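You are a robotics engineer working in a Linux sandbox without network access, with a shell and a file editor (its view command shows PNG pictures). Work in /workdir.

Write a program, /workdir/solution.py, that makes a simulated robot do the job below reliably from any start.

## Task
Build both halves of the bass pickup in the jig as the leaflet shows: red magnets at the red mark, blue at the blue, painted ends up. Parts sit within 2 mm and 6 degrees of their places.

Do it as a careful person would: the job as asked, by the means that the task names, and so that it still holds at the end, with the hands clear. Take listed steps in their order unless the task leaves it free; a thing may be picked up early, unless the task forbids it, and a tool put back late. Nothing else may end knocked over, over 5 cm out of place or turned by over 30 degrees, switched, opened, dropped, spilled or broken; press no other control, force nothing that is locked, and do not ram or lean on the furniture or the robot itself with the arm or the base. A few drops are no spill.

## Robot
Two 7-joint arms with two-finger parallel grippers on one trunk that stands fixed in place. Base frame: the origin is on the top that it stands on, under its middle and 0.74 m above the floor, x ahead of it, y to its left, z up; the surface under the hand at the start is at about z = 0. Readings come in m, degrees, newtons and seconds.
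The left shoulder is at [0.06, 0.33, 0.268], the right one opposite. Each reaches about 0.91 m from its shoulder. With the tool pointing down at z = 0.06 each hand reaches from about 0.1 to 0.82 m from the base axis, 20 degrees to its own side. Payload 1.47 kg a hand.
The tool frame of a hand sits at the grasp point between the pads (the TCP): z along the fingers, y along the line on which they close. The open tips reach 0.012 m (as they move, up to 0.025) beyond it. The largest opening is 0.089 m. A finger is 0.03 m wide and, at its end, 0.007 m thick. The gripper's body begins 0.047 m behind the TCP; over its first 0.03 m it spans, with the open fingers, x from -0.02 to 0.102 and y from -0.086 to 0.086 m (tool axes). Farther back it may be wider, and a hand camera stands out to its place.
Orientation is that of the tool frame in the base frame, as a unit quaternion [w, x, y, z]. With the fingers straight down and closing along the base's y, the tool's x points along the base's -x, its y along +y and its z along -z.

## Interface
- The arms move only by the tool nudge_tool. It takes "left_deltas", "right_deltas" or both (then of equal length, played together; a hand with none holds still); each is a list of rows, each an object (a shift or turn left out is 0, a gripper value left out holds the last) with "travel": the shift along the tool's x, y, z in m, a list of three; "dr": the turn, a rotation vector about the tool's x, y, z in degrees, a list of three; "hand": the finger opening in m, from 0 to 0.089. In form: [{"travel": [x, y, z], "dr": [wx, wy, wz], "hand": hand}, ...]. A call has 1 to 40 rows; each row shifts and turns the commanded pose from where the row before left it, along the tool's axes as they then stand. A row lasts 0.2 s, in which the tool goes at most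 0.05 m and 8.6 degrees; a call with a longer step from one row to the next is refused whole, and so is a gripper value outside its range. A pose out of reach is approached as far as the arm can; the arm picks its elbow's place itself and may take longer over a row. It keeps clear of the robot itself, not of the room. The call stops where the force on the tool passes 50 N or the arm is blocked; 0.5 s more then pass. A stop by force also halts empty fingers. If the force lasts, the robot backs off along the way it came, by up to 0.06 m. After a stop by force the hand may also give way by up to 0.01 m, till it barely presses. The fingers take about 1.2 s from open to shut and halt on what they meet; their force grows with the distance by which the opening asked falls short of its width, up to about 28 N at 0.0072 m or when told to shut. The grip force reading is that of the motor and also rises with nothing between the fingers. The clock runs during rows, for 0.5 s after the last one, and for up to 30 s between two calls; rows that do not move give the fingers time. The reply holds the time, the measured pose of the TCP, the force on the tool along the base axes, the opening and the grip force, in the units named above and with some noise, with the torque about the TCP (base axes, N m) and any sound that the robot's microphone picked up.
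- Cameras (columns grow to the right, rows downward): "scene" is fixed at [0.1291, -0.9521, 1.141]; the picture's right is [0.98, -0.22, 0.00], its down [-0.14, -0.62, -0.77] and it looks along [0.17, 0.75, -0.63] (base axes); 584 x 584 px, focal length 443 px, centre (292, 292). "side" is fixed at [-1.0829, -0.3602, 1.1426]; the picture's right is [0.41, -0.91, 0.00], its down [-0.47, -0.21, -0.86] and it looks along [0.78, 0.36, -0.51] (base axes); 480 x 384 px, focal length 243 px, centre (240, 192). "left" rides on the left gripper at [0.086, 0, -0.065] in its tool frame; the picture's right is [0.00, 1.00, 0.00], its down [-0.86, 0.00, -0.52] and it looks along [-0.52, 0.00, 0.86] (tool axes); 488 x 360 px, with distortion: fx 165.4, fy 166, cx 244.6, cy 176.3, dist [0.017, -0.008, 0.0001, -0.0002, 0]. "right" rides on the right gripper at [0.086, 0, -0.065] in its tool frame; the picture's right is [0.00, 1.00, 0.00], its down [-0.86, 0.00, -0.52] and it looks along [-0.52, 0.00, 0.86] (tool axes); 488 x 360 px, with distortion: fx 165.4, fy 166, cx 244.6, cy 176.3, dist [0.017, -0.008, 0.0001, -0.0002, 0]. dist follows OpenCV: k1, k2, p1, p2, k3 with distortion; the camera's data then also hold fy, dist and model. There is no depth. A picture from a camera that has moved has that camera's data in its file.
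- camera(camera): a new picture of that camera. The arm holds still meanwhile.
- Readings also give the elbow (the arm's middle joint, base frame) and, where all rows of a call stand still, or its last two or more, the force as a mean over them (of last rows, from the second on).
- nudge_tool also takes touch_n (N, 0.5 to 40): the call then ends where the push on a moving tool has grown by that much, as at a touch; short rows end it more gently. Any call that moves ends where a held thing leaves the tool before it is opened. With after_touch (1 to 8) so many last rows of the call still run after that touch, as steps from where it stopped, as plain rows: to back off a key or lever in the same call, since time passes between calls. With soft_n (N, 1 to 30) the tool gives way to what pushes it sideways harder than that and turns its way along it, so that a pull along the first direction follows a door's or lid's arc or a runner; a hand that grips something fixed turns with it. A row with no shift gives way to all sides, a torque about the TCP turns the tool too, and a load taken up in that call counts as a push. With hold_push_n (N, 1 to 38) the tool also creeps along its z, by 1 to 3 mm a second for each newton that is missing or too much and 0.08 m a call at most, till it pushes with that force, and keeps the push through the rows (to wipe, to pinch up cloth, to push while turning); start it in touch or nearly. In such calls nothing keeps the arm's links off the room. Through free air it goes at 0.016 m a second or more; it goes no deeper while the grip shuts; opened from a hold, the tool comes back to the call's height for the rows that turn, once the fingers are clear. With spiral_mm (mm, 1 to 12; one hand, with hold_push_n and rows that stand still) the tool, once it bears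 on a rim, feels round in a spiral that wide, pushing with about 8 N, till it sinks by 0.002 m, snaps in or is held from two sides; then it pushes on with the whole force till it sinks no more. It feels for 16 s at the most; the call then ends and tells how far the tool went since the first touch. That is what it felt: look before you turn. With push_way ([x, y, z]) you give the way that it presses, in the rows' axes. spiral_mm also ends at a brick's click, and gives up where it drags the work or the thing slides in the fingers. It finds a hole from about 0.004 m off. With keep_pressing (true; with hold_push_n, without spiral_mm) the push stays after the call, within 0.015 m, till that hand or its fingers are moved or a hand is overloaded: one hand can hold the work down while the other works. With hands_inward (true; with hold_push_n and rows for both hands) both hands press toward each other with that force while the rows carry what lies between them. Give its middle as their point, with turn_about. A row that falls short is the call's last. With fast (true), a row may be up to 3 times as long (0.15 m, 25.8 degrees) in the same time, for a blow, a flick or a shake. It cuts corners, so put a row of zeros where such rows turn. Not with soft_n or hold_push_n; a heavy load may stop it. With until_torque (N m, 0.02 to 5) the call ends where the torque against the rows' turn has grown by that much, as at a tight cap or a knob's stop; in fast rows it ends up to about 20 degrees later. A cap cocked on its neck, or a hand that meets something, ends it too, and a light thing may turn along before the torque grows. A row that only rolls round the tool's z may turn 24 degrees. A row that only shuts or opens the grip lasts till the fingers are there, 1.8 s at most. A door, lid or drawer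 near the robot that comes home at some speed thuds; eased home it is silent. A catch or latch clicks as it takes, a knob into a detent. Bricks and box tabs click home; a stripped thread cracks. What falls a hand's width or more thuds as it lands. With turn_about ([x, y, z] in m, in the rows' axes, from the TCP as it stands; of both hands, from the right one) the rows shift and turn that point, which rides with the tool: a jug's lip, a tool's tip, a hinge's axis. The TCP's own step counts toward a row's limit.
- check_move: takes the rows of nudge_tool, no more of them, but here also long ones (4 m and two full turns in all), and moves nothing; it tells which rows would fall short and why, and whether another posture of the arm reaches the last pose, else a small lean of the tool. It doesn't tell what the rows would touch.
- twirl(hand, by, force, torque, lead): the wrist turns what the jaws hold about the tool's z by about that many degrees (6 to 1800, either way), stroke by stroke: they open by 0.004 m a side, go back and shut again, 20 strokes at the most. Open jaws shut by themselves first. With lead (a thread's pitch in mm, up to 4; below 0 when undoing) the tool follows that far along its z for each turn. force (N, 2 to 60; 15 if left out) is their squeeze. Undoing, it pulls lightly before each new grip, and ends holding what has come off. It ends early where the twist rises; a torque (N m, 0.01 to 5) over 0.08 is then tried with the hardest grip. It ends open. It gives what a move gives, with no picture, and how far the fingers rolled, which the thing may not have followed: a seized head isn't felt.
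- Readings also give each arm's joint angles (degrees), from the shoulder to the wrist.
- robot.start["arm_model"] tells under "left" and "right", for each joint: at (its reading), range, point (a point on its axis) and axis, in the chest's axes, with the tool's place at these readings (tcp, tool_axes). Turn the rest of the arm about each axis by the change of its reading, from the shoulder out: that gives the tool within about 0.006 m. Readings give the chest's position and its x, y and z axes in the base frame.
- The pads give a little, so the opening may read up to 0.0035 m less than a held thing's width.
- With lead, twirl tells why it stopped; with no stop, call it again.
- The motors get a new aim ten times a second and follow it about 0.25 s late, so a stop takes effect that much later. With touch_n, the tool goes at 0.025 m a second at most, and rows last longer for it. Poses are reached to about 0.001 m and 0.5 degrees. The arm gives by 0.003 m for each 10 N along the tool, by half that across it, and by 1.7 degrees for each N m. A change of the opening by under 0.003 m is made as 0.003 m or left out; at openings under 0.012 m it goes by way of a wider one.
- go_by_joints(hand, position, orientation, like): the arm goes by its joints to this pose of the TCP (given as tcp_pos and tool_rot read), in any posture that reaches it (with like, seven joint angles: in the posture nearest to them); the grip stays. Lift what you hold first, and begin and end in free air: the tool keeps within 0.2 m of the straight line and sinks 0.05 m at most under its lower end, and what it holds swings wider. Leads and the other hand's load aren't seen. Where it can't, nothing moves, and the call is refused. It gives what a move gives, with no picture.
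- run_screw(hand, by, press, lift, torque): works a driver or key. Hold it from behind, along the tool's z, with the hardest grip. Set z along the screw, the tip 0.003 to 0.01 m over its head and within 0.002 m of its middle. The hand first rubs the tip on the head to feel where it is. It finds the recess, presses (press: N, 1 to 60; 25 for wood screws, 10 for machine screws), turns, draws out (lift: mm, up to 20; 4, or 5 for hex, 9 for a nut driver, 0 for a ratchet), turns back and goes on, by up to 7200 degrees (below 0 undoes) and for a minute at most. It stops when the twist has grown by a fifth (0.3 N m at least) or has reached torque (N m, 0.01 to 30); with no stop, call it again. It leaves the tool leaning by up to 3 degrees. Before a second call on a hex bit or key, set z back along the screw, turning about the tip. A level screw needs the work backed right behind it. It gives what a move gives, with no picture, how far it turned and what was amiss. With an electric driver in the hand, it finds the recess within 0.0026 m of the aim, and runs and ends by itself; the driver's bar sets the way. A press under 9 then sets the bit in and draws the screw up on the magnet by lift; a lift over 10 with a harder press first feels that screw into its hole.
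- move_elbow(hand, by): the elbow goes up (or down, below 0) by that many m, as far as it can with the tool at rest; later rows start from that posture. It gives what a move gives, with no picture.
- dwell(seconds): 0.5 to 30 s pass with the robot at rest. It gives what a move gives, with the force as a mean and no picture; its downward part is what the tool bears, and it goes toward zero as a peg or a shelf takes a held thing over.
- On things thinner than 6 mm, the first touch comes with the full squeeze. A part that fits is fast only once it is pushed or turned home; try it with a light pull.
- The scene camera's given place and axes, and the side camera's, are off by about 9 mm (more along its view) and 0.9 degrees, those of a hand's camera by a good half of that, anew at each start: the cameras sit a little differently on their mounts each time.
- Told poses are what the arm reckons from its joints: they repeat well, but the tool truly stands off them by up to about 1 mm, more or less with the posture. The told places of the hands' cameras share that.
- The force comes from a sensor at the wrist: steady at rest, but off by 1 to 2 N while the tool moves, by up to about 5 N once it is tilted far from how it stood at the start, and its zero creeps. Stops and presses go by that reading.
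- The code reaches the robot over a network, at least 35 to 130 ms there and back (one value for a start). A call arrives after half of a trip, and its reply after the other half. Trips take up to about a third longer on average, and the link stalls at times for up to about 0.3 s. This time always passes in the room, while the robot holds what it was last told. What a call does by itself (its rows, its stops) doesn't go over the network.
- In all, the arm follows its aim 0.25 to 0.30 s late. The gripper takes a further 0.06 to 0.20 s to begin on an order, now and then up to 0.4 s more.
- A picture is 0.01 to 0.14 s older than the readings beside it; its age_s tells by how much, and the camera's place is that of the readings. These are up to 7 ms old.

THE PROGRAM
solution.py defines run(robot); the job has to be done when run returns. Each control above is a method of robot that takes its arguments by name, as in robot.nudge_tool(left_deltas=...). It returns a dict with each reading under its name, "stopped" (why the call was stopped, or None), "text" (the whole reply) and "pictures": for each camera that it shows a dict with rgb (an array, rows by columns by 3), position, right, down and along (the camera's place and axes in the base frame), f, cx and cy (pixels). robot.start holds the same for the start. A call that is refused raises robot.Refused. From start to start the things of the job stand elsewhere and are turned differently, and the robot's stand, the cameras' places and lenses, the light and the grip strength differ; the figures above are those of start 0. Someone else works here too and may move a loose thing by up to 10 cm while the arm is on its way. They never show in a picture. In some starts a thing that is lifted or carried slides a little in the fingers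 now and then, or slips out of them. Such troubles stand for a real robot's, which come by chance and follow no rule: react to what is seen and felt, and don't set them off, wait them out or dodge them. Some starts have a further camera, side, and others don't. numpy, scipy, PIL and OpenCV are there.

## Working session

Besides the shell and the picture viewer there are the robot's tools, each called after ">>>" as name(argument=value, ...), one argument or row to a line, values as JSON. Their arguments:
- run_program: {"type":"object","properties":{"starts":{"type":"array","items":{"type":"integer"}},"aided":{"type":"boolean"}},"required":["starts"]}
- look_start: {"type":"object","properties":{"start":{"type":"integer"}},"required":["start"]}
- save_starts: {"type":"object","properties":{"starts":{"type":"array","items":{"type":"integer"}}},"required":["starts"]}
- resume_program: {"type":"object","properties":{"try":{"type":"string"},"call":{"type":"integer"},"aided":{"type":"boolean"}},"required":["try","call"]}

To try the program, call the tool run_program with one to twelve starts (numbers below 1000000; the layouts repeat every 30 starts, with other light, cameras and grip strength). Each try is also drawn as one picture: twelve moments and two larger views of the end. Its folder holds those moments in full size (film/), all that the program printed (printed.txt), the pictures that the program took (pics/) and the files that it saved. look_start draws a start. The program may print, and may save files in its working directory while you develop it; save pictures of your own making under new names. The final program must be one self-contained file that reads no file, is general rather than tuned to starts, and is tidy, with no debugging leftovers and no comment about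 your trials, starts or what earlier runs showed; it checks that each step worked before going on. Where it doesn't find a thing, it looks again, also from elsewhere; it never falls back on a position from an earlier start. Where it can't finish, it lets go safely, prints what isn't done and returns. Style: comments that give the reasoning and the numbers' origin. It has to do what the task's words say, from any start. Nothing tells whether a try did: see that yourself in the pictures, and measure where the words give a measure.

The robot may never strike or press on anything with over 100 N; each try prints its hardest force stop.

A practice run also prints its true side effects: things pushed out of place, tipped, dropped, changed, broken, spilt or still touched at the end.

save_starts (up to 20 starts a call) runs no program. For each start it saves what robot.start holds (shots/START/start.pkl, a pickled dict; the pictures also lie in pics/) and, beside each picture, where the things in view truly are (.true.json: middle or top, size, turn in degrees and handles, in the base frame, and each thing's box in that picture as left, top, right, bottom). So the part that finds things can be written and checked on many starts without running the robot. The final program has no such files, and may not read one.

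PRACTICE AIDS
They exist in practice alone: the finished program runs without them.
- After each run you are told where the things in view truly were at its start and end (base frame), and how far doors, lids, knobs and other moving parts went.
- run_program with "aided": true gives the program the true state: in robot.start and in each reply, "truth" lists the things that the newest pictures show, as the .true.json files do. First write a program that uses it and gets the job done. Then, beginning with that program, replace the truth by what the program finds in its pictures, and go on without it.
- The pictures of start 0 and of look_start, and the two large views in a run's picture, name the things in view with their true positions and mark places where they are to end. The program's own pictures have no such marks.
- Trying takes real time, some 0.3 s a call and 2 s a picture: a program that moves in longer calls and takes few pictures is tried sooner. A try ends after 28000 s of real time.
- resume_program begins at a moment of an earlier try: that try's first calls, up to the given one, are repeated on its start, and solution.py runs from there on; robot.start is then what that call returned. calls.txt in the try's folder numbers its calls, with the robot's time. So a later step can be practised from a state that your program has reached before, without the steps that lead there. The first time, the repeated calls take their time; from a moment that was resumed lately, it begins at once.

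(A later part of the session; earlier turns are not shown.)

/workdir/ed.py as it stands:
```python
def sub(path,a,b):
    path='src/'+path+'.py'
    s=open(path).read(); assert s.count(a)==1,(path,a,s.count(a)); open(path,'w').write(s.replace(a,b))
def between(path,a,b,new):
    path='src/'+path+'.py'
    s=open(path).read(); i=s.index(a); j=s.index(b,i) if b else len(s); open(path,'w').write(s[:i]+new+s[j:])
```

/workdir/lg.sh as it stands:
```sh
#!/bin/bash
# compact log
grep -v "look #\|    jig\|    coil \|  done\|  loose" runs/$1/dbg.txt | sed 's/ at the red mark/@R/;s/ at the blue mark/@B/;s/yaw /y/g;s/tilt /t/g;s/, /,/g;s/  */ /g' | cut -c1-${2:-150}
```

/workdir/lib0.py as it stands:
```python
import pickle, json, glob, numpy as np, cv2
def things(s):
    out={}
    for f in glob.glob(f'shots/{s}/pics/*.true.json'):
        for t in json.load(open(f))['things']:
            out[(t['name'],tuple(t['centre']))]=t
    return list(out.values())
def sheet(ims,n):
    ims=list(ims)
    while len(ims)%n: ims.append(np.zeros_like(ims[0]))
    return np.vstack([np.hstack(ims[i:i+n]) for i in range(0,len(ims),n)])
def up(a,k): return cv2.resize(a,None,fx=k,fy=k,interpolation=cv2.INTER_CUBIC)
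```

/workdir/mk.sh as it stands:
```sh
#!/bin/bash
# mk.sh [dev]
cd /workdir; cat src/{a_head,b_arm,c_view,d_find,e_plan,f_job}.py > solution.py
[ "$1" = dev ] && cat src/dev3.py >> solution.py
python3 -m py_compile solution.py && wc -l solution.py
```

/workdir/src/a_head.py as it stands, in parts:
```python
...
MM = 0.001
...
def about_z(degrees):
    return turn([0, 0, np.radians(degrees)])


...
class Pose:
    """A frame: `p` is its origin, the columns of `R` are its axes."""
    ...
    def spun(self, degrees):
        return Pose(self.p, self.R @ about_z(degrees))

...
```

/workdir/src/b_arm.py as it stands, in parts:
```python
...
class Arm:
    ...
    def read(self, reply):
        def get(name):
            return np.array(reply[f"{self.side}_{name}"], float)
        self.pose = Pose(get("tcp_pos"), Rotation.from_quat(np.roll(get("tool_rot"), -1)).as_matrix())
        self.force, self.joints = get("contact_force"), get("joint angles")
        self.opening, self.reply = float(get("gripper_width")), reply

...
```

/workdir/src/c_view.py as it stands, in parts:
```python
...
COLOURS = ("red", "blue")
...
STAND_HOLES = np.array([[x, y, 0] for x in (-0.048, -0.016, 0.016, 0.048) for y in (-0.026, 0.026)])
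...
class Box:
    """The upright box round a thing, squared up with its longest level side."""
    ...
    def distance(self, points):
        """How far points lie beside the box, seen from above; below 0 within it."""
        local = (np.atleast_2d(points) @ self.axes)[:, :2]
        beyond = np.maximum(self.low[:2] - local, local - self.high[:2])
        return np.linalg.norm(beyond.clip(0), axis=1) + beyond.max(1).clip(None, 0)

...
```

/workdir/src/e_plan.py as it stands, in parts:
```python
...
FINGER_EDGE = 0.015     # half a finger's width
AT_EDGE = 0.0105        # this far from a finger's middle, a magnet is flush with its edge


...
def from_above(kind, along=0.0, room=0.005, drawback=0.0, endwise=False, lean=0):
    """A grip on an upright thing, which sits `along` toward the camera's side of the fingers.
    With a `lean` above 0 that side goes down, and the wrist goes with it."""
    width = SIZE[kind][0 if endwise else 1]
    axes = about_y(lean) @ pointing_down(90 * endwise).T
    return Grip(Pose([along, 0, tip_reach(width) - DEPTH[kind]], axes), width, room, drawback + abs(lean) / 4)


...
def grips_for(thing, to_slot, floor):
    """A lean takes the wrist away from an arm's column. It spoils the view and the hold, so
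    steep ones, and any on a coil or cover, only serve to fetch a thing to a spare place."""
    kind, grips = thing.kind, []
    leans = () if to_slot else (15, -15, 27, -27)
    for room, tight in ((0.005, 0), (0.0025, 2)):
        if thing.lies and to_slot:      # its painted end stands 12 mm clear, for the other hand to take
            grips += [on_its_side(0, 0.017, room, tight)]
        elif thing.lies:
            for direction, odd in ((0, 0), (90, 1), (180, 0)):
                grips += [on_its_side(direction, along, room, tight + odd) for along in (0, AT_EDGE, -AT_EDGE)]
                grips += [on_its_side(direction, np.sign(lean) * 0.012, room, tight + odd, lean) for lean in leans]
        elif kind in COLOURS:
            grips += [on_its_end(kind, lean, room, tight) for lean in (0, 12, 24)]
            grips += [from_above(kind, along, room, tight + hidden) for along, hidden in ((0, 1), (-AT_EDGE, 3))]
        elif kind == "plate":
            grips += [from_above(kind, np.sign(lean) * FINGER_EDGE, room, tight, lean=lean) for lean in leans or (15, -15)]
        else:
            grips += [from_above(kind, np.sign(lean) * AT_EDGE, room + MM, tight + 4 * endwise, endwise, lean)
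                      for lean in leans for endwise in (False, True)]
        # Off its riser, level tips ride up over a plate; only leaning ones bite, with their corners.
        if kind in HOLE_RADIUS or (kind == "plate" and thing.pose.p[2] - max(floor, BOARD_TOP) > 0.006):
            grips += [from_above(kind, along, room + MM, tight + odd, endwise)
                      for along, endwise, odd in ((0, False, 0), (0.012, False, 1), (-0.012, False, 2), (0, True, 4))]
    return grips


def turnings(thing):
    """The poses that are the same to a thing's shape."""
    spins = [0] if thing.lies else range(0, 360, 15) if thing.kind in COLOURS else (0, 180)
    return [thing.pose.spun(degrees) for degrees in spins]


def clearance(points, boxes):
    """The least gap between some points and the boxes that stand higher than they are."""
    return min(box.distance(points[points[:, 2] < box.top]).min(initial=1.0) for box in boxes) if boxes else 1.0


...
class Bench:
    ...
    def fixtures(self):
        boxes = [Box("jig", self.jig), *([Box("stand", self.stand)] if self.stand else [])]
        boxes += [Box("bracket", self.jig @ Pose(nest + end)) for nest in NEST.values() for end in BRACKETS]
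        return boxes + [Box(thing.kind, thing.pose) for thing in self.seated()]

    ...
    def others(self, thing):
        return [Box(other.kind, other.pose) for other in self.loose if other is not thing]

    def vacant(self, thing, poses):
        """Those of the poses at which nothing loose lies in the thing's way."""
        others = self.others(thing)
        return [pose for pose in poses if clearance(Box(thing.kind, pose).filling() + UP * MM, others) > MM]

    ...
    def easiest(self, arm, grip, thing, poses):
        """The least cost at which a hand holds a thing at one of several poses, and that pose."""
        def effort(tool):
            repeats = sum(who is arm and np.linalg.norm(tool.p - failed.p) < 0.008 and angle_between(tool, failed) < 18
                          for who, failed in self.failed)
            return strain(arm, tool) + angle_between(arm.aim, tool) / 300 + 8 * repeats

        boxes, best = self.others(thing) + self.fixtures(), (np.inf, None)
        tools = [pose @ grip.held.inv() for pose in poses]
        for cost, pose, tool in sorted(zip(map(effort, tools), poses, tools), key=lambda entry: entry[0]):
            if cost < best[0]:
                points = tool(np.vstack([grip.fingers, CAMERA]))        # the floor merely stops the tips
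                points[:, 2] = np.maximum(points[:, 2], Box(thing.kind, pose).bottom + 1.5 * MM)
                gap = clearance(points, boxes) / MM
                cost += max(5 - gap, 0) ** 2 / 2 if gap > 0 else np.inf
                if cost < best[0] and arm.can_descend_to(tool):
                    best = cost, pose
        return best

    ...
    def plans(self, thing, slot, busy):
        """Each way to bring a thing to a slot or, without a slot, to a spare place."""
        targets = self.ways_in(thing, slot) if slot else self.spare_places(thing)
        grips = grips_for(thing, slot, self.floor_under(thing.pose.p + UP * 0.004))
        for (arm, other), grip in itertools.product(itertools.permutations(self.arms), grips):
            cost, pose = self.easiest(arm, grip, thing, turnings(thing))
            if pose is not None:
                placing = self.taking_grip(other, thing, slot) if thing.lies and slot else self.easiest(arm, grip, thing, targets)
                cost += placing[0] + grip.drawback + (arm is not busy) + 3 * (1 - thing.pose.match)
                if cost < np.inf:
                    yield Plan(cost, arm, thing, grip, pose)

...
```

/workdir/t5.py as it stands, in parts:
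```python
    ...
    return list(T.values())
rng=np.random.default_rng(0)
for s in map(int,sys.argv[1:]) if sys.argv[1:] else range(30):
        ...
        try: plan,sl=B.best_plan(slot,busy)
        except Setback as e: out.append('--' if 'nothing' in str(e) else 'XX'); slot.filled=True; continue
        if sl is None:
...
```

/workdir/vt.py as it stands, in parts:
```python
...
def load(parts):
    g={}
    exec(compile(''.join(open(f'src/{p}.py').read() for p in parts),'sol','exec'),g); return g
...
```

```bash
cd /workdir; python3 - <<'E'
s=open('t5.py').read()
s=s.replace("""else 'XX')""","""else 'XX'); 'nothing' in str(e) or why(B,slot)""")
s=s.replace("rng=np.random","""def why(B,slot):
    for t in B.loose:
        if t.kind==slot.kind: print('     XX',t.pose.p,t.lies,'to stand %.0f'%(1000*Box('stand',B.stand).distance(t.pose.p)[0]),'stand',B.stand.p,'to jig %.0f'%(1000*Box('jig',B.jig).distance(t.pose.p)[0]),'others %.0f'%(1000*min(b.distance(t.pose.p)[0] for b in B.others(t))))
rng=np.random""")
open('t5.py','w').write(s)
E
python3 t5.py 3 5 14 16 17 26 27
```

```text
     XX [ 0.362 -0.42   0.02 ] False to stand 4 stand [ 0.31  -0.4    0.018] to jig 135 others 68
     XX [ 0.258 -0.446  0.02 ] False to stand 4 stand [ 0.31  -0.4    0.018] to jig 161 others 102
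3 L1 L1 L1 L1 L2 R4 R11 XX R0 R0 R2 XX R3 R3 leaf 68 t 5.8
     XX [ 0.35  -0.376  0.02 ] False to stand 4 stand [ 0.31  -0.45   0.018] to jig 114 others 412
5 L0 L2 L0 L2 R1 R2 R12 R18 R4(3) R4(3) R!10(0) L5(3) XX L1 L3 leaf 1000 t 5.4
     XX [ 0.317 -0.174  0.02 ] False to stand 6 stand [ 0.31  -0.25   0.018] to jig 39 others 41
     XX [ 0.362 -0.185  0.02 ] False to stand 4 stand [ 0.31  -0.25   0.018] to jig 50 others 41
14 L1 L1 L0 L1 L0 L1 L2 XX L0 L0 L~4 XX L3 L3 leaf 40 t 6.5
     XX [ 0.27  -0.275  0.02 ] False to stand -38 stand [ 0.26  -0.25   0.018] to jig 190 others 62
16 R2 R13(3) R1 L!10(7) L1 L0 L0 L!1(1) L~1 XX L0 L0 L~3 L10 L2 L2 leaf 62 t 5.7
     XX [ 0.207 -0.269  0.02 ] False to stand 5 stand [ 0.26  -0.3    0.018] to jig 85 others 95
     XX [ 0.297 -0.226  0.02 ] False to stand 4 stand [ 0.26  -0.3    0.018] to jig 58 others 96
17 L0 R1 R0 R0 R0 R0 L2 XX R9 R!1(0) R~0 L25(6) XX L2 R2 leaf 54 t 7.1
     XX [ 0.364 -0.236  0.02 ] False to stand 6 stand [ 0.31  -0.25   0.018] to jig 101 others 346
26 L1 L1 L1 L1 L0 L1 R3 R!2(0) R~1 R0 R0 R!2(2) R~1 XX R2 R3 leaf 50 t 5.6
     XX [ 0.344 -0.325  0.02 ] False to stand 5 stand [ 0.31  -0.25   0.018] to jig 194 others 61
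27 L0 R2 R0 R1 R0 R0 R0 XX R0 R1 R3 R4 R2 L3 leaf 69 t 6.2
```

```bash
cd /workdir; cat > t11.py <<'E'
from vt import *
G=load(['a_head','b_arm','c_view']); globals().update(G)
def allthings(s):
    T={}
    for t in things(s): T[(t['name'],tuple(np.round(t['centre'],2)))]=t
    return list(T.values())
for s in range(30):
    T=allthings(s); M=[t for t in T if 'pole' in t['name']]
    ins=[t['centre'] for t in M if abs(t['centre'][2]-.022)<.002]
    best=min(((sum(np.linalg.norm((Pose([x,y,.018],about_z(90))(STAND_HOLES)-c)[:,:2],axis=1).min() for c in ins),x,y) for x in(.26,.31) for y in np.arange(-.5,-.2,.05)))
    B=Box('stand',Pose([best[1],best[2],.018],about_z(90)))
    print(s,len(M),len(ins),'e%.0f'%(best[0]*1000),[('%.0f'%(B.distance(np.array(t['centre']))[0]*1000),int(t['tilt']),int(t['centre'][2]*1000)) for t in M if abs(t['centre'][2]-.022)>=.002])
E
python3 t11.py | sed "s/'//g;s/, /,/g"; python3 -c "
from vt import *
print([t for t in things(3) if 'pole' in t['name']][0])"
```

```text
0 4 1 e0 [(6,0,10),(7,0,10),(7,0,10)]
1 8 5 e0 [(22,90,4),(7,0,10),(6,0,10)]
2 8 4 e0 [(10,0,10),(7,0,10),(7,0,10),(10,0,10)]
3 8 2 e0 [(8,0,10),(13,0,10),(4,0,10),(6,0,10),(8,0,10),(4,0,10)]
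4 8 4 e18 [(17,90,4),(10,0,10),(22,90,4),(5,0,10)]
5 8 3 e0 [(5,0,10),(9,0,10),(5,0,10),(4,0,10),(7,0,10)]
6 8 4 e0 [(9,0,10),(8,0,10),(9,0,10),(26,90,4)]
7 7 6 e0 [(6,0,10)]
8 5 2 e0 [(9,0,10),(7,0,10),(8,0,10)]
9 1 0 e0 [(55,0,10)]
10 8 7 e0 [(7,0,10)]
11 8 4 e0 [(21,90,4),(6,0,10),(8,0,10),(8,0,10)]
12 7 4 e20 [(23,90,4),(23,90,4),(13,90,4)]
13 8 6 e0 [(9,0,10),(8,0,10)]
14 8 4 e0 [(6,0,10),(9,0,10),(26,90,4),(4,0,10)]
15 8 5 e0 [(20,90,4),(6,0,10),(10,0,10)]
16 8 2 e68 [(22,90,4),(54,0,10),(-38,0,10),(10,0,10),(22,90,4),(7,0,10)]
17 8 3 e0 [(5,0,10),(4,0,10),(21,90,4),(8,0,10),(9,0,10)]
18 8 7 e24 [(9,0,10)]
19 8 7 e0 [(5,0,10)]
20 8 6 e0 [(24,90,4),(6,0,10)]
21 8 3 e0 [(11,0,10),(8,0,10),(24,90,4),(7,0,10),(22,90,4)]
22 8 6 e0 [(7,0,10),(7,0,10)]
23 5 4 e0 [(26,90,4)]
24 8 5 e0 [(10,0,10),(10,0,10),(8,0,10)]
25 6 4 e0 [(7,0,10),(21,90,4)]
26 8 3 e0 [(9,0,10),(21,90,4),(9,0,10),(6,0,10),(20,90,4)]
27 8 5 e0 [(5,0,10),(8,0,10),(9,0,10)]
28 8 6 e0 [(27,90,4),(9,0,10)]
29 8 6 e0 [(7,0,10),(7,0,10)]
{'name': 'north pole magnet', 'centre': [0.295, -0.322, 0.01], 'size': [0.008, 0.008, 0.02], 'yaw': -123.0, 'tilt': 0, 'foot_top_z': [0.0, 0.02], 'box': [25, 12, 43, 22]}
```

```bash
cd /workdir; ./lg.sh 023_start47 125 | grep -v "settle\|held \[\|ELBOW\|TRY .* 0 True\|load \[\|seated .* True" | awk '/PLAN a red/{f=1} f' | head -90
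```

```text
PLAN a red magnet@R right red cost 0.0 drawback 0.0 [285.9,-349.1,32.0] y-45.0 t0.0 real 374
 REPOSE right
 part [285.6,-347.3,32.0] y-45.0 t0.0 m 0.96 s 1.00 TRUE d [-0.4,0.7,0.0] y-90.0 t0
 feel False short [-0.2,-0.2,-2.2] p [293.0,-355.0,50.3] f [-0.2,-0.2,0.1] w 17.6
 grip p [293.0,-355.0,50.2] f [-0.4,-0.3,0.1] w 7.6
 feel True short [-0.5,0.6,-6.5] p [255.2,-144.1,74.0] f [-0.4,-0.6,1.1] w 7.6
 TRY red 0 False
 feel True short [-0.6,0.1,-5.9] p [255.2,-144.0,73.9] f [-0.5,-0.6,1.3] w 7.6
 TRY red 1 False
 feel False short [-0.3,0.1,-0.2] p [254.0,-143.4,67.8] f [-0.4,-0.1,0.3] w 7.6
 TRY red 2 True
 grip p [253.7,-143.5,68.8] f [-0.4,-0.1,0.1] w 14.8
PLAN a red magnet@R right red cost 1.3 drawback 0.0 [286.4,-317.0,32.0] y-45.0 t0.0 real 449
 part [285.1,-315.5,32.0] y-45.0 t0.0 m 1.00 s 1.00 TRUE d [-0.9,0.5,-0.0] y-90.0 t0
 feel False short [-0.3,0.0,0.1] p [292.8,-323.1,48.0] f [-0.4,-0.1,0.0] w 17.6
 grip p [292.8,-323.1,48.1] f [-0.3,-0.2,0.4] w 7.6
 feel False short [0.0,0.4,0.1] p [245.3,-136.4,65.1] f [-0.4,-0.5,0.1] w 7.6
 grip p [245.3,-136.4,66.0] f [-0.4,-0.5,0.1] w 14.8
PLAN a red magnet@R left red cost 2.4 drawback 0.0 [234.2,-285.7,32.0] y-180.0 t0.0 real 502
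 part [233.9,-284.4,32.0] y180.0 t0.0 m 1.00 s 1.00 TRUE d [-0.1,-0.4,0.0] y-90.0 t0
 feel False short [-0.8,0.4,0.4] p [222.6,-284.8,47.7] f [-0.3,0.4,0.1] w 17.9
 grip p [222.6,-284.8,47.6] f [-0.4,0.4,0.1] w 8.1
 feel False short [-0.7,-0.3,-0.6] p [218.7,-115.0,66.6] f [-0.1,0.2,-0.2] w 8.1
 grip p [218.6,-115.1,67.6] f [-0.2,0.4,-0.1] w 14.8
PLAN a red magnet@R left red cost 9.3 drawback 3.0 [207.3,-270.9,20.0] y-180.0 t0.0 real 561
 part [206.0,-269.1,20.0] y-180.0 t0.0 m 1.00 s 1.00 TRUE d [-1.0,-0.1,0.0] y116.0 t0
 feel False short [-0.2,-0.2,-0.3] p [199.0,-268.9,38.3] f [0.0,0.4,0.1] w 17.6
 grip p [199.0,-268.9,38.2] f [0.0,0.4,0.1] w 8.1
 feel True short [-1.0,1.1,-4.5] p [212.1,-111.1,73.4] f [-0.1,0.2,0.0] w 8.1
 TRY red 0 False
 feel False short [0.3,-0.2,0.5] p [212.8,-110.2,68.1] f [0.0,0.1,0.0] w 8.1
 TRY red 1 True
 grip p [212.8,-110.1,68.2] f [-0.3,0.0,-0.1] w 14.8
PLAN a blue magnet@B right blue cost 7.8 drawback 0.0 [204.1,365.1,20.0] y-165.0 t0.0 real 622
 !! take the right arm cannot reach [0.194 0.362 0.072]
PLAN a blue magnet@B left blue cost 9.6 drawback 3.0 [295.4,-227.2,20.0] y90.0 t0.0 real 706
 part [296.8,-225.0,20.0] y90.0 t0.0 m 0.85 s 1.00 TRUE d [-0.2,1.0,-0.0] y-45.0 t0
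 feel False short [-0.5,0.3,0.3] p [296.5,-217.6,37.8] f [-0.3,-0.3,0.2] w 17.9
 grip p [296.5,-217.6,37.8] f [-0.3,-0.2,0.3] w 7.6
 feel True short [-0.6,-0.0,-5.5] p [206.9,-49.1,73.6] f [-0.1,0.4,1.0] w 7.6
 TRY blue 0 False
 feel False short [-0.2,0.3,-0.0] p [205.6,-48.7,68.1] f [-0.2,0.3,0.1] w 7.6
 TRY blue 1 True
 grip p [206.1,-49.4,69.2] f [-0.4,0.1,0.1] w 14.8
PLAN a blue magnet@B left blue cost 9.6 drawback 3.0 [239.8,-379.9,20.0] y-90.0 t0.0 real 769
 part [240.1,-379.7,20.0] y-90.0 t0.0 m 1.00 s 1.00 TRUE d [0.1,-0.7,-0.0] y-165.0 t0
 feel False short [-0.0,-0.7,-0.4] p [239.4,-386.6,38.3] f [-0.1,0.6,0.0] w 17.6
 grip p [239.6,-387.0,38.1] f [-0.2,0.7,-0.1] w 7.6
 STOP stopped in row 21 (left hand): the held thing left the tool; the commanded pose is now the measured one t 422.9
 !! seat the left arm was stopped: stopped in row 21 (left hand): the held thing left the tool
 grip p [227.6,-231.7,109.8] f [-0.2,0.0,0.0] w 0.0
PLAN a blue magnet@B left blue cost 1.5 drawback 0.0 [239.0,-254.0,38.0] y-180.0 t0.0 real 908
 part [242.0,-252.6,38.0] y-180.0 t0.0 m 1.00 s 1.00 TRUE d [6.0,-0.6,6.0] y74.0 t20
 feel False short [-0.5,-0.1,-0.3] p [231.0,-252.5,54.4] f [-0.3,0.3,-0.1] w 18.5
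 grip p [230.9,-252.4,54.3] f [-0.3,0.3,0.1] w 7.6
 feel True short [-0.4,-0.4,-3.6] p [194.9,-39.3,70.3] f [-0.1,0.2,0.3] w 7.6
 TRY blue 0 False
 feel True short [3.2,-0.1,-4.5] p [188.8,-33.4,64.9] f [-0.3,0.7,0.5] w 7.6
 TRY blue 1 False
 feel True short [1.3,1.1,-5.2] p [189.8,-35.4,66.9] f [-1.2,1.2,2.9] w 0.0
 STOP stopped in row 1 (left hand): the held thing left the tool; the commanded pose is now the measured one t 510.8
 !! try_in the left arm was stopped: stopped in row 1 (left hand): the held thing left the tool
 !! seat the left arm was stopped: stopped in row 1 (left hand): the held thing left the tool
 grip p [185.2,-29.8,110.3] f [-0.4,0.8,0.0] w 0.0
 seated a blue magnet@B False off [-1.8,-1.0,0.0] y-0.0 t0.0 m 0.65 s 1.00 TRUE d [-6.0,7.4,-0.7] y6.0 t0
PLAN a blue magnet@B left blue cost 17.0 drawback 3.0 [213.5,-379.0,20.0] y-105.0 t0.0 real 1119
 REFUSED go_by_joints it found no way there; nothing moved
 !! take the left arm cannot reach [ 0.214 -0.378 0.075]
 seated a blue magnet@B False off [-0.9,-1.1,0.0] y-0.0 t0.0 m 0.46 s 1.00 TRUE d [-6.8,7.9,-0.7] y6.0 t0
PLAN a blue magnet@B right blue cost 23.1 drawback 3.0 [212.7,-379.4,20.0] y-150.0 t0.0 real 1238
 REFUSED go_by_joints it found no way there; nothing moved
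 REPOSE right
 part [212.2,-377.0,20.0] y-150.0 t0.0 m 1.00 s 1.00 TRUE d [-0.8,1.0,-0.0] y-112.0 t0
 feel True short [0.4,0.5,-8.3] p [208.3,-379.8,46.0] f [-0.2,0.3,0.5] w 17.6
 !! close_on the fingers met something on their way to a blue part
 !! take the fingers met something on their way to a blue part
 seated a blue magnet@B False off [-1.3,-0.8,0.0] y-0.0 t0.0 m 0.50 s 1.00 TRUE d [-6.4,8.5,0.3] y6.0 t0
PLAN a blue magnet@B left blue cost 21.7 drawback 3.0 [213.2,-379.7,20.0] y-135.0 t0.0 real 1379
 part [212.7,-378.4,20.0] y-135.0 t0.0 m 1.00 s 1.00 TRUE d [-0.3,-0.4,-0.0] y-112.0 t0
 feel False short [-0.6,-0.0,-0.5] p [207.5,-383.6,38.6] f [-0.2,0.9,-0.2] w 17.9
 grip p [207.5,-383.6,38.5] f [-0.2,0.9,-0.2] w 8.1
 feel True short [-2.0,0.6,-4.5] p [186.4,-34.7,73.5] f [-0.9,0.9,2.6] w 7.6
 TRY blue 0 False
 feel True short [-1.5,0.4,-4.6] p [187.2,-34.3,73.9] f [-0.4,0.6,1.6] w 7.6
 TRY blue 1 False
 feel True short [0.6,0.2,-5.6] p [188.3,-35.5,72.8] f [-0.8,0.4,1.3] w 7.6
 TRY blue 2 False
 feel True short [-0.8,0.7,-5.0] p [186.3,-34.2,73.8] f [-0.8,0.5,1.6] w 7.6
 TRY blue 3 False
 feel True short [-0.1,0.2,-5.7] p [185.0,-31.6,72.7] f [-0.6,0.7,1.3] w 7.6
```

```bash
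cd /workdir; ./lg.sh 023_start34 150 | grep -B8 -A4 "STOP"; ./lg.sh 023_start53 150 | grep -B9 -A4 "sit right"
```

```text
 feel False short [-0.5,0.1,0.4] p [209.7,-10.7,38.7] f [-0.4,-0.2,0.1] w 38.1
 grip p [209.7,-10.6,38.6] f [-0.4,-0.1,0.0] w 26.0
 held [0.5,0.0,20.7] y180.0 t0.0
 load [-0.3,0.3,21.4] y-179.6 t0.1 m 0.97 blind TRUE d [0.2,-0.9,-0.0] y-25.0 t0
 settle miss [-0.0,0.1,-0.2] -0.29
 feel True short [-0.8,-0.4,-2.3] p [188.9,-146.5,43.5] f [-0.6,-0.4,0.8] w 26.0
 TRY plate 0 True
 grip p [188.8,-146.1,44.4] f [-0.6,-0.2,0.0] w 32.9
 seated a plate@R False off [-2.2,0.2,1.2] y0.2 t4.1 m 1.00 s 1.00 TRUE d [-1.2,1.0,1.3] y-25.0 t0
 !! seat a plate@R does not seem to sit right
 ELBOW right [24.0,-77.0,-53.0,135.0,-53.0,104.0,-41.0] [-40.0,-32.0,-21.0,141.0,-12.0,70.0,-84.0] dt 70.9 [0.6,0.9,0.0] None
 seated a plate@R True off [-0.1,-0.5,0.8] y0.5 t2.3 m 0.93 s 1.00 TRUE d [0.5,0.6,0.9] y-25.0 t0
PLAN a plate@B left plate cost 1.2 drawback 0.0 [210.0,79.8,16.1] y93.1 t0.0 real 247
 part [209.9,78.6,18.5] y92.9 t0.0 m 1.00 s 1.00 TRUE d [0.9,-1.4,0.5] y-87.0 t0
```

```bash
cd /workdir; python3 - <<'E'
from ed import *
sub('e_plan','''AT_EDGE = 0.0105     ''','''AT_EDGE = 0.0105     ''')
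s=open('src/e_plan.py').read()
i=s.index('AT_EDGE = 0.0105'); j=s.index('\n',i)
s=s[:i]+'''AT_EDGE = 0.0105        # this far from a finger's middle, a magnet is flush with its edge
OVER_EDGE = 0.0125      # held this far out, a magnet may touch a wall and the fingers still pass'''+s[j:]
open('src/e_plan.py','w').write(s)
sub('e_plan','for along in (0, AT_EDGE, -AT_EDGE)]','for along in (0, OVER_EDGE, -OVER_EDGE)]')
sub('e_plan','np.sign(lean) * 0.012, room, tight + odd, lean)','np.sign(lean) * OVER_EDGE, room, tight + odd, lean)')
sub('e_plan','''            grips += [from_above(kind, along, room, tight + hidden) for along, hidden in ((0, 1), (-AT_EDGE, 3))]
''','''            grips += [from_above(kind, along, room, tight + odd)        # the fingers hide those at the far edge
                      for along, odd in ((0, 1), (-AT_EDGE, 3), (OVER_EDGE, 3), (-OVER_EDGE, 6))]
            grips += [from_above(kind, AT_EDGE + MM, room, tight + 3, lean=12)]
''')
between('e_plan','def turnings(','def clearance(','')
sub('e_plan','''    def vacant(self''','''    def turnings(self, thing):
        """The poses that are the same to a thing's shape; a magnet's start square to the nearest wall."""
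        if thing.kind in COLOURS and not thing.lies:
            wall = min(self.fixtures(), key=lambda box: abs(box.distance(thing.pose.p)[0]))
            return [Pose(thing.pose.p, wall.axes).spun(degrees) for degrees in range(0, 360, 15)]
        return [thing.pose] if thing.lies else [thing.pose, thing.pose.spun(180)]

    def vacant(self''')
sub('e_plan','thing, turnings(thing))','thing, self.turnings(thing))')
sub('e_plan','''        boxes, best = self.others(thing) + self.fixtures(), (np.inf, None)
''','''        others, fixtures, best = self.others(thing), self.fixtures(), (np.inf, None)
''')
sub('e_plan','''                gap = clearance(points, boxes) / MM
                cost += max(5 - gap, 0) ** 2 / 2 if gap > 0 else np.inf
''','''                # A survey is good to 2 mm, and landing on a fixture does no harm.
                loose, fixed = clearance(points, others) / MM, clearance(points, fixtures) / MM
                cost += max(5 - min(loose, fixed), 0) ** 2 / 2 if loose > 0 and fixed > -2 else np.inf
''')
E
./mk.sh dev; python3 t5.py 3 5 14 17 26 27; grep -n "force\|N" runs/023_start34/calls.txt | head -5; grep "f \[" runs/023_start34/dbg.txt | awk -F'f \\[' '{split($2,a,/[],]/); if (a[3]>6||a[3]<-6||a[1]>6||a[1]<-6||a[2]>6||a[2]<-6) print}' | head; head -c 600 runs/023_start34/calls.txt
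```

```text
1694 solution.py
3 L1 L1 L1 L1 L2 R3 R6(3) R10(3) R0 R0 R2 R11(3) R3 R3 leaf 68 t 8.5
5 L0 L2 L0 L2 R1 R1 R7(3) R9(6) R4(3) R4(3) R10(6) R17(6) R2 L4 leaf 1000 t 7.1
14 L1 L1 L0 L1 L0 L1 L1 L5(3) L0 L0 L~4 L9(3) L3 L3 leaf 40 t 9.2
17 L0 R1 R0 R0 R0 R0 L2 L8(6) R~2 R8 R10(3) R18(6) R1 R2 leaf 54 t 7.2
26 L1 L1 L1 L1 L0 L1 R2 R~3(2) R0 R0 R5(3) R~7(2) R2 R3 leaf 50 t 6.6
27 L0 R2 R0 R1 R0 R0 R0 R7(3) R0 R1 R2 R3 R2 L3 leaf 69 t 9.4
1 1.3 s move_elbow
2 1.4 s check_move
3 6.3 s nudge_tool
4 6.4 s check_move
5 9.3 s nudge_tool
6 9.4 s camera
7 9.5 s check_move
8 11.2 s nudge_tool
9 11.3 s camera
10 11.5 s check_move
11 13.3 s nudge_tool
12 13.5 s camera
13 13.6 s check_move
14 15.9 s nudge_tool
15 16.0 s camera
16 17.3 s move_elbow
17 17.4 s check_move
18 22.1 s nudge_tool
19 23.6 s move_elbow
20 23.7 s check_move
21 27.6 s nudge_tool
22 27.7 s camera
23 27.8 s check_move
24 29.9 s nudge_tool
25 30.0 s camera
26 30.1 s check_move
27 32.4 s nudge_tool
28 32.7 s camera
29 32.8 s check_move
30 34.5 s nudge_tool
31 34.6 s came
```

```bash
cd /workdir; ./lg.sh 023_start34 110 | grep "PLAN\|feel True\|!!\|REPOSE\|REFUSED" | sed 's/ drawback/ d/;s/PLAN a//' | head -50; ls runs/023_start34/; grep -i "stop\|force" runs/023_start34/calls.txt | head
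```

```text
 plate@R left plate cost 0.5 d 0.0 [258.5,140.6,17.3] y-91.9 t0.0 real 130
 feel True short [-0.7,0.3,-2.5] p [252.2,8.6,43.2] f [-0.4,0.0,0.8] w 25.9
 plate@B left plate cost 0.4 d 0.0 [258.7,230.6,17.9] y93.0 t0.0 real 189
 coil@R left coil cost 0.2 d 0.0 [325.5,155.5,23.2] y98.3 t0.0 real 232
 coil@B left coil cost 0.2 d 0.0 [322.7,230.4,23.3] y85.9 t0.0 real 279
 feel True short [-0.5,0.3,-3.8] p [256.8,-82.2,52.4] f [-0.4,0.9,-0.2] w 25.9
 red magnet@R left red cost 0.0 d 0.0 [287.5,-201.7,32.0] y120.0 t0.0 real 324
 red magnet@R left red cost 0.0 d 0.0 [334.9,-269.2,32.0] y120.0 t0.0 real 353
 red magnet@R left red cost 0.7 d 0.0 [332.8,-300.8,32.0] y120.0 t0.0 real 399
 red magnet@R ASIDE left red cost 3.8 d 2.0 [236.0,-249.1,4.0] y-142.0 t90.0 real 446
 feel True short [0.2,-0.3,-1.8] p [234.6,-250.3,25.4] f [-0.1,0.4,0.8] w 12.9
 feel True short [-0.3,-0.6,-3.8] p [299.0,-60.8,43.2] f [-0.3,0.1,0.4] w 7.7
 red magnet@R left red cost 0.9 d 0.0 [299.9,-60.9,22.0] y-31.3 t90.0 real 491
 feel True short [-0.3,-0.1,-1.9] p [324.0,-43.8,43.5] f [-0.2,0.3,0.7] w 17.5
 blue magnet@B right blue cost 0.0 d 0.0 [339.4,-205.3,32.0] y120.0 t0.0 real 605
 blue magnet@B right blue cost 7.7 d 3.0 [367.5,-193.4,20.0] y0.0 t0.0 real 649
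 blue magnet@B right blue cost 12.1 d 3.0 [283.9,-324.4,20.0] y-90.0 t0.0 real 702
 blue magnet@B ASIDE left blue cost 1.7 d 0.0 [230.5,-279.6,4.0] y-152.3 t90.0 real 750
 feel True short [0.9,-0.2,-4.0] p [301.7,-59.5,43.3] f [-0.3,0.1,0.7] w 7.7
 blue magnet@B left blue cost 0.9 d 0.0 [300.6,-60.4,22.0] y-31.0 t90.0 real 801
 feel True short [0.2,-0.2,-2.0] p [324.5,-45.0,43.6] f [-0.3,0.5,1.0] w 17.5
 cover@R left cover cost 2.3 d 0.0 [306.9,312.8,14.0] y172.3 t0.0 real 934
 feel True short [0.6,0.3,-13.6] p [252.4,7.1,65.3] f [-0.1,0.5,2.3] w 30.8
 feel True short [0.6,-0.1,-13.7] p [252.9,7.6,65.3] f [0.1,0.5,1.5] w 30.8
 feel True short [0.4,0.2,-13.9] p [253.3,7.0,65.2] f [-0.3,0.4,1.1] w 30.8
 feel True short [0.3,0.3,-1.9] p [251.9,8.7,53.5] f [-0.2,0.9,1.7] w 30.8
 cover@B left cover cost 3.1 d 0.0 [386.5,140.4,20.6] y84.1 t0.0 real 1074
 feel True short [-0.3,0.1,-2.7] p [257.2,-82.1,53.7] f [-0.1,0.7,0.9] w 30.8
calls.txt
dbg.txt
film
film.png
log.pkl
pics
printed.txt
solution.py
```

>>> run_program(
  starts=[5,0,12,46],
  aided=true,
)

```text
start 5: the program ran to its end; ended at 153 s after 127 calls; force stops 0; side effects: none; picture: runs/027_start5/film.png
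truly, at the start (base frame, m): pickup jig middle [0.245, -0.23, 0.012], turned -138.0 degrees; brass base plate middle [0.259, 0.03, 0.017], turned -87.0 degrees; wound coil middle [0.323, 0.03, 0.016], turned -94.0 degrees; pickup cover middle [0.259, 0.142, 0.007], turned 2.0 degrees; north pole magnet middle [0.257, -0.386, 0.01], turned 16.0 degrees; north pole magnet middle [0.284, -0.434, 0.022], turned -90.0 degrees; north pole magnet middle [0.367, -0.437, 0.01], turned 71.0 degrees; north pole magnet middle [0.335, -0.525, 0.01], turned 151.0 degrees; brass base plate middle [0.259, -0.06, 0.017], turned -92.0 degrees; wound coil middle [0.323, -0.06, 0.016], turned -85.0 degrees; pickup cover middle [0.417, 0.053, 0.015], turned -173.0 degrees; south pole magnet middle [0.35, -0.376, 0.01], turned -99.0 degrees; south pole magnet middle [0.336, -0.434, 0.022], turned -90.0 degrees; south pole magnet middle [0.284, -0.466, 0.022], turned -90.0 degrees; south pole magnet middle [0.292, -0.527, 0.01], turned 38.0 degrees; coil board middle [0.325, -0.015, 0.008], turned -90.0 degrees
truly, at the end (base frame, m): pickup jig middle [0.245, -0.23, 0.012], turned -138.0 degrees; brass base plate middle [0.29, -0.219, 0.019], turned -138.0 degrees; wound coil middle [0.323, 0.03, 0.016], turned -94.0 degrees; pickup cover middle [0.259, 0.142, 0.007], turned 2.0 degrees; north pole magnet middle [0.257, -0.386, 0.01], turned 16.0 degrees; north pole magnet middle [0.284, -0.434, 0.022], turned -90.0 degrees; brass base plate middle [0.201, -0.24, 0.019], turned 42.0 degrees; wound coil middle [0.323, -0.06, 0.016], turned -85.0 degrees; pickup cover middle [0.417, 0.053, 0.015], turned -172.0 degrees; south pole magnet middle [0.35, -0.376, 0.01], turned -99.0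 degrees; south pole magnet middle [0.284, -0.466, 0.022], turned -90.0 degrees; south pole magnet middle [0.292, -0.527, 0.01], turned 38.0 degrees; magnet stand middle [0.31, -0.45, 0.009], turned -90.0 degrees; pedal board middle [0.22, -0.36, -0.156], turned -90.0 degrees; coil board middle [0.325, -0.015, 0.008], turned -90.0 degrees; pickup leaflet middle [0.551, -0.289, 0.133], turned -88.0 degrees
truly, parts that move: brown shipping carton back wall turns from 90 (shut) to 0 (open) degrees: 178 at the start, 178 to 178 on the way, 178 at the end; brown shipping carton back top flap turns from 90 (shut) to 0 (open) degrees: 0 at the start, 0 to 0 on the way, 0 at the end; brown shipping carton back bottom flap turns from 90 (shut) to 0 (open) degrees: 0 at the start, 0 to 0 on the way, 0 at the end
the left arm was stopped: out of reach; looking again
the left arm was stopped: out of reach; looking again
the left arm was stopped: out of reach; looking again
the left arm was stopped: out of reach; looking again
the left arm was stopped: out of reach; looking again
the left arm was stopped: out of reach; looking again
the left arm was stopped: out of reach; looking again
the left arm was stopped: out of reach; looking again
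the left arm was stopped: out of reach; looking again
the left arm was stopped: out of reach; looking again
the left arm was stopped: out of reach
Not done: a coil at the red mark; a coil at the blue mark; a red magnet at the red mark; a red magnet at the red mark; a red magnet at the red mark; a red magnet at the red mark; a blue magnet at the blue mark; a blue magnet at the blue mark; a blue magnet at the blue mark; a blue magnet at the blue mark; a cover at the red mark; a cover at the blue mark

start 0: the program ran to its end; ended at 117 s after 104 calls; force stops 0; side effects: none; picture: runs/027_start0/film.png
truly, at the start (base frame, m): pickup jig middle [0.261, -0.251, 0.012], turned 42.0 degrees; brass base plate middle [0.259, 0.03, 0.017], turned -87.0 degrees; wound coil middle [0.388, -0.021, 0.016], turned 162.0 degrees; pickup cover middle [0.39, 0.084, 0.013], turned 39.0 degrees; north pole magnet middle [0.256, -0.427, 0.01], turned 155.0 degrees; north pole magnet middle [0.365, -0.449, 0.01], turned -121.0 degrees; brass base plate middle [0.259, -0.06, 0.017], turned -92.0 degrees; wound coil middle [0.323, -0.06, 0.016], turned -85.0 degrees; pickup cover middle [0.387, -0.089, 0.015], turned 108.0 degrees; south pole magnet middle [0.365, -0.423, 0.01], turned -149.0 degrees; south pole magnet middle [0.336, -0.434, 0.022], turned -90.0 degrees; coil board middle [0.325, -0.015, 0.008], turned -90.0 degrees; blue tour t-shirt middle [0.341, -0.787, 0.046], its own corners (two of the hem, then the upper outer ends) [[0.383, -0.688, 0.002], [0.365, -0.72, 0.002], [0.301, -0.69, 0.031], [0.315, -0.691, 0.004]], the middle of its top edge [0.32, -0.845, 0.079], 12% lying open; pickup leaflet middle [0.554, -0.287, 0.133], turned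 -94.0 degrees; power plug middle [0.467, 0.216, 0.009], turned -90.0 degrees; screw carton middle [0.685, 0.105, 0.02], turned -96.0 degrees
truly, at the end (base frame, m): pickup jig middle [0.261, -0.251, 0.012], turned 42.0 degrees; brass base plate middle [0.259, 0.03, 0.017], turned -87.0 degrees; wound coil middle [0.388, -0.021, 0.016], turned 162.0 degrees; pickup cover middle [0.39, 0.084, 0.013], turned 39.0 degrees; north pole magnet middle [0.256, -0.427, 0.01], turned 155.0 degrees; north pole magnet middle [0.284, -0.434, 0.022], turned -90.0 degrees; brass base plate middle [0.217, -0.261, 0.019], turned -138.0 degrees; wound coil middle [0.323, -0.06, 0.016], turned -85.0 degrees; pickup cover middle [0.387, -0.089, 0.015], turned 108.0 degrees; south pole magnet middle [0.336, -0.434, 0.022], turned -90.0 degrees; south pole magnet middle [0.284, -0.466, 0.022], turned -90.0 degrees; south pole magnet middle [0.284, -0.498, 0.022], turned -90.0 degrees; magnet stand middle [0.31, -0.45, 0.009], turned -90.0 degrees; coil board middle [0.325, -0.015, 0.008], turned -90.0 degrees; pickup leaflet middle [0.554, -0.287, 0.133], turned -94.0 degrees; address label middle [0.193, -0.49, -0.305], turned -90.0 degrees
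truly, parts that move: brown shipping carton back wall turns from 90 (shut) to 0 (open) degrees: 178 at the start, 178 to 178 on the way, 178 at the end; brown shipping carton back bottom flap turns from 90 (shut) to 0 (open) degrees: 0 at the start, 0 to 0 on the way, 0 at the end
the left arm was stopped: out of reach; looking again
the left arm was stopped: out of reach; looking again
the left arm was stopped: out of reach; looking again
the left arm was stopped: out of reach; looking again
the left arm was stopped: out of reach; looking again
the left arm was stopped: out of reach; looking again
the left arm was stopped: out of reach; looking again
the left arm was stopped: out of reach; looking again
the left arm was stopped: out of reach; looking again
the left arm was stopped: out of reach; looking again
the left arm was stopped: out of reach
Not done: a plate at the blue mark; a coil at the red mark; a coil at the blue mark; a red magnet at the red mark; a red magnet at the red mark; a red magnet at the red mark; a red magnet at the red mark; a blue magnet at the blue mark; a blue magnet at the blue mark; a blue magnet at the blue mark; a blue magnet at the blue mark; a cover at the red mark; a cover at the blue mark

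start 12: the program ran to its end; ended at 717 s after 574 calls; force stops 0; side effects: none; picture: runs/027_start12/film.png
truly, at the start (base frame, m): pickup jig middle [0.205, -0.088, 0.012], turned 145.0 degrees; brass base plate middle [0.209, 0.18, 0.017], turned -87.0 degrees; wound coil middle [0.241, 0.275, 0.008], turned -2.0 degrees; pickup cover middle [0.334, 0.272, 0.007], turned 141.0 degrees; north pole magnet middle [0.233, -0.255, 0.022], turned -85.0 degrees; north pole magnet middle [0.291, -0.314, 0.022], turned -85.0 degrees; north pole magnet middle [0.331, -0.305, 0.004], turned 134.0 degrees; brass base plate middle [0.209, 0.09, 0.017], turned -92.0 degrees; wound coil middle [0.273, 0.09, 0.016], turned -85.0 degrees; pickup cover middle [0.337, 0.09, 0.015], turned -96.0 degrees; south pole magnet middle [0.296, -0.207, 0.004], turned -156.0 degrees; south pole magnet middle [0.288, -0.282, 0.022], turned -85.0 degrees; south pole magnet middle [0.199, -0.357, 0.004], turned -84.0 degrees; south pole magnet middle [0.242, -0.351, 0.022], turned -85.0 degrees; pickup leaflet middle [0.498, -0.051, 0.133], turned -85.0 degrees; coil board middle [0.275, 0.135, 0.008], turned -90.0 degrees
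truly, at the end (base frame, m): pickup jig middle [0.205, -0.088, 0.012], turned 145.0 degrees; wound coil middle [0.185, -0.047, 0.028], turned -35.0 degrees; pickup cover middle [0.225, -0.129, 0.031], turned 146.0 degrees; north pole magnet middle [0.23, -0.132, 0.03], turned -80.0 degrees; north pole magnet middle [0.22, -0.126, 0.03], turned -5.0 degrees; north pole magnet middle [0.24, -0.139, 0.03], turned -94.0 degrees; north pole magnet middle [0.211, -0.119, 0.03], turned 161.0 degrees; wound coil middle [0.225, -0.129, 0.028], turned -35.0 degrees; pickup cover middle [0.185, -0.047, 0.031], turned -35.0 degrees; south pole magnet middle [0.18, -0.043, 0.03], turned -51.0 degrees; south pole magnet middle [0.2, -0.058, 0.03], turned -80.0 degrees; south pole magnet middle [0.17, -0.036, 0.03], turned -170.0 degrees; south pole magnet middle [0.19, -0.05, 0.03], turned -94.0 degrees; patch plug middle [0.198, 0.55, 0.011], turned -90.0 degrees
Both halves are built.

start 46: the program ran to its end; ended at 792 s after 694 calls; force stops 0; side effects: none; picture: runs/027_start46/film.png
truly, at the start (base frame, m): pickup jig middle [0.26, 0.01, 0.012], turned -90.0 degrees; brass base plate middle [0.209, 0.28, 0.017], turned -87.0 degrees; wound coil middle [0.21, 0.392, 0.008], turned -67.0 degrees; pickup cover middle [0.337, 0.28, 0.015], turned -88.0 degrees; north pole magnet middle [0.19, -0.19, 0.004], turned 101.0 degrees; north pole magnet middle [0.202, -0.127, 0.01], turned 72.0 degrees; north pole magnet middle [0.27, -0.275, 0.01], turned -81.0 degrees; north pole magnet middle [0.318, -0.258, 0.01], turned 117.0 degrees; brass base plate middle [0.209, 0.19, 0.017], turned -92.0 degrees; wound coil middle [0.273, 0.19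, 0.016], turned -85.0 degrees; pickup cover middle [0.337, 0.19, 0.015], turned -96.0 degrees; south pole magnet middle [0.286, -0.152, 0.022], turned -90.0 degrees; south pole magnet middle [0.286, -0.184, 0.022], turned -90.0 degrees; south pole magnet middle [0.19, -0.224, 0.004], turned -86.0 degrees; south pole magnet middle [0.205, -0.255, 0.01], turned 121.0 degrees; pickup leaflet middle [0.505, -0.031, 0.133], turned -90.0 degrees
truly, at the end (base frame, m): pickup jig middle [0.26, 0.01, 0.012], turned -90.0 degrees; brass base plate middle [0.282, 0.05, 0.019], turned -90.0 degrees; wound coil middle [0.238, -0.03, 0.026], turned -90.0 degrees; pickup cover middle [0.332, 0.28, 0.015], turned -87.0 degrees; north pole magnet middle [0.295, -0.041, 0.022], turned 0.0 degrees; north pole magnet middle [0.282, 0.068, 0.03], turned 168.0 degrees; north pole magnet middle [0.282, 0.045, 0.03], turned -77.0 degrees; north pole magnet middle [0.282, 0.056, 0.03], turned 23.0 degrees; brass base plate middle [0.277, -0.023, 0.019], turned -95.0 degrees; wound coil middle [0.282, 0.05, 0.028], turned -90.0 degrees; pickup cover middle [0.337, 0.19, 0.015], turned -96.0 degrees; south pole magnet middle [0.286, -0.152, 0.022], turned -90.0 degrees; south pole magnet middle [0.286, -0.184, 0.022], turned -90.0 degrees; south pole magnet middle [0.19, -0.224, 0.004], turned -86.0 degrees; south pole magnet middle [0.205, -0.255, 0.01], turned 121.0 degrees; patch plug middle [0.198, 0.65, 0.011], turned -90.0 degrees
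the right arm was stopped: stopped in row 1 (right hand): the held thing left the tool; looking again
the right arm was stopped: stopped (right hand): the held thing left the tool; looking again
no hand can get at the part for a plate at the blue mark; looking again
the jig is not where it was; looking again
the jig is not where it was; looking again
the jig is not where it was; looking again
the left arm was stopped: stopped in row 6 (left hand): the held thing left the tool; looking again
a coil part is not where it was; looking again
a red magnet at the red mark would not go in; looking again
a red magnet at the red mark would not go in; looking again
Not done: a red magnet at the red mark; a blue magnet at the blue mark; a blue magnet at the blue mark; a blue magnet at the blue mark; a blue magnet at the blue mark; a cover at the red mark; a cover at the blue mark
```

```bash
cd /workdir; ./lg.sh 027_start5 150 | tail -22 | head -12; ./lg.sh 027_start0 150 | grep -v "!!"| tail -12; python3 - <<'E'
import pickle
for s in (5,0):
    L=pickle.load(open(f'runs/027_start{s}/log.pkl','rb')); print(L[-1][2]['left_joint angles'],L[-1][2]['right_joint angles'],L[-1][2]['left_tcp_pos'])
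E
```

```text
 seated a plate@R True off [-0.2,0.1,0.3] y-0.4 t0.2 m 1.00 s 1.00 TRUE d [-0.2,-0.0,0.1] y-138.0 t0
PLAN a plate@B left plate cost 1.7 drawback 0.0 [259.4,-59.9,17.5] y87.8 t0.0 m 1.00 s 0.67 real 249
 part [259.3,-60.9,18.7] y87.5 t0.0 m 1.00 s 1.00 TRUE d [0.3,-0.9,0.7] y-92.0 t0
 feel False short [0.3,-0.0,0.2] p [259.3,-61.2,39.7] f [0.5,0.6,0.0] w 38.1
 grip p [259.4,-61.1,39.4] f [0.4,0.3,0.1] w 25.8
 held [-0.2,0.0,21.0] y180.0 t0.0
 load [-2.2,0.1,22.3] y-179.8 t0.4 m 0.97 blind TRUE d [0.5,1.1,0.9] y42.0 t0
 settle miss [0.2,0.3,0.8] -0.21
 feel False short [-0.7,0.6,-1.5] p [202.1,-240.0,43.2] f [-0.1,1.2,2.0] w 25.8
 TRY plate 0 True
 grip p [202.0,-239.5,43.9] f [0.3,0.4,-0.1] w 32.6
 !! seat the left arm was stopped: out of reach
 cal left [-4.5,-3.5,8.9] [ 0.17 -0.17 -0.11] [260.6,-251.0,18.0] y41.8 t0.0 m 1.00 s 0.98
PLAN a plate@R left plate cost 2.8 drawback 0.0 [258.1,-59.6,18.2] y-91.4 t0.0 real 151
 part [258.5,-58.5,19.0] y-91.9 t0.0 m 0.98 s 1.00 TRUE d [-0.5,1.5,1.0] y-92.0 t0
 feel False short [0.1,0.1,-0.4] p [258.6,-58.4,40.5] f [0.1,0.0,0.1] w 37.7
 grip p [258.6,-58.6,39.7] f [0.4,-0.1,-0.2] w 25.8
 held [-0.2,0.0,21.5] y180.0 t0.0
 load [-2.0,-0.3,22.4] y-179.5 t0.1 m 0.95 blind TRUE d [1.3,0.1,0.8] y-138.0 t0
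 settle miss [0.1,-0.2,0.1] -0.28
 feel False short [-0.4,0.2,-1.8] p [217.9,-260.1,43.3] f [-1.4,-0.6,3.4] w 25.8
 TRY plate 0 True
 grip p [218.8,-259.4,44.3] f [0.0,-0.2,0.2] w 32.6
END real 242
[76.9, 34.3, -0.8, 99.0, 0.4, 46.6, 118.0] [-108.1, -10.7, -3.8, 121.4, -0.7, 69.2, -61.5] [0.2006, -0.2398, 0.0549]
[74.6, 38.6, 0.8, 91.8, -0.8, 49.4, 117.7] [-107.4, -10.5, -4.5, 121.3, -1.1, 69.3, -61.7] [0.2164, -0.2617, 0.0553]
```

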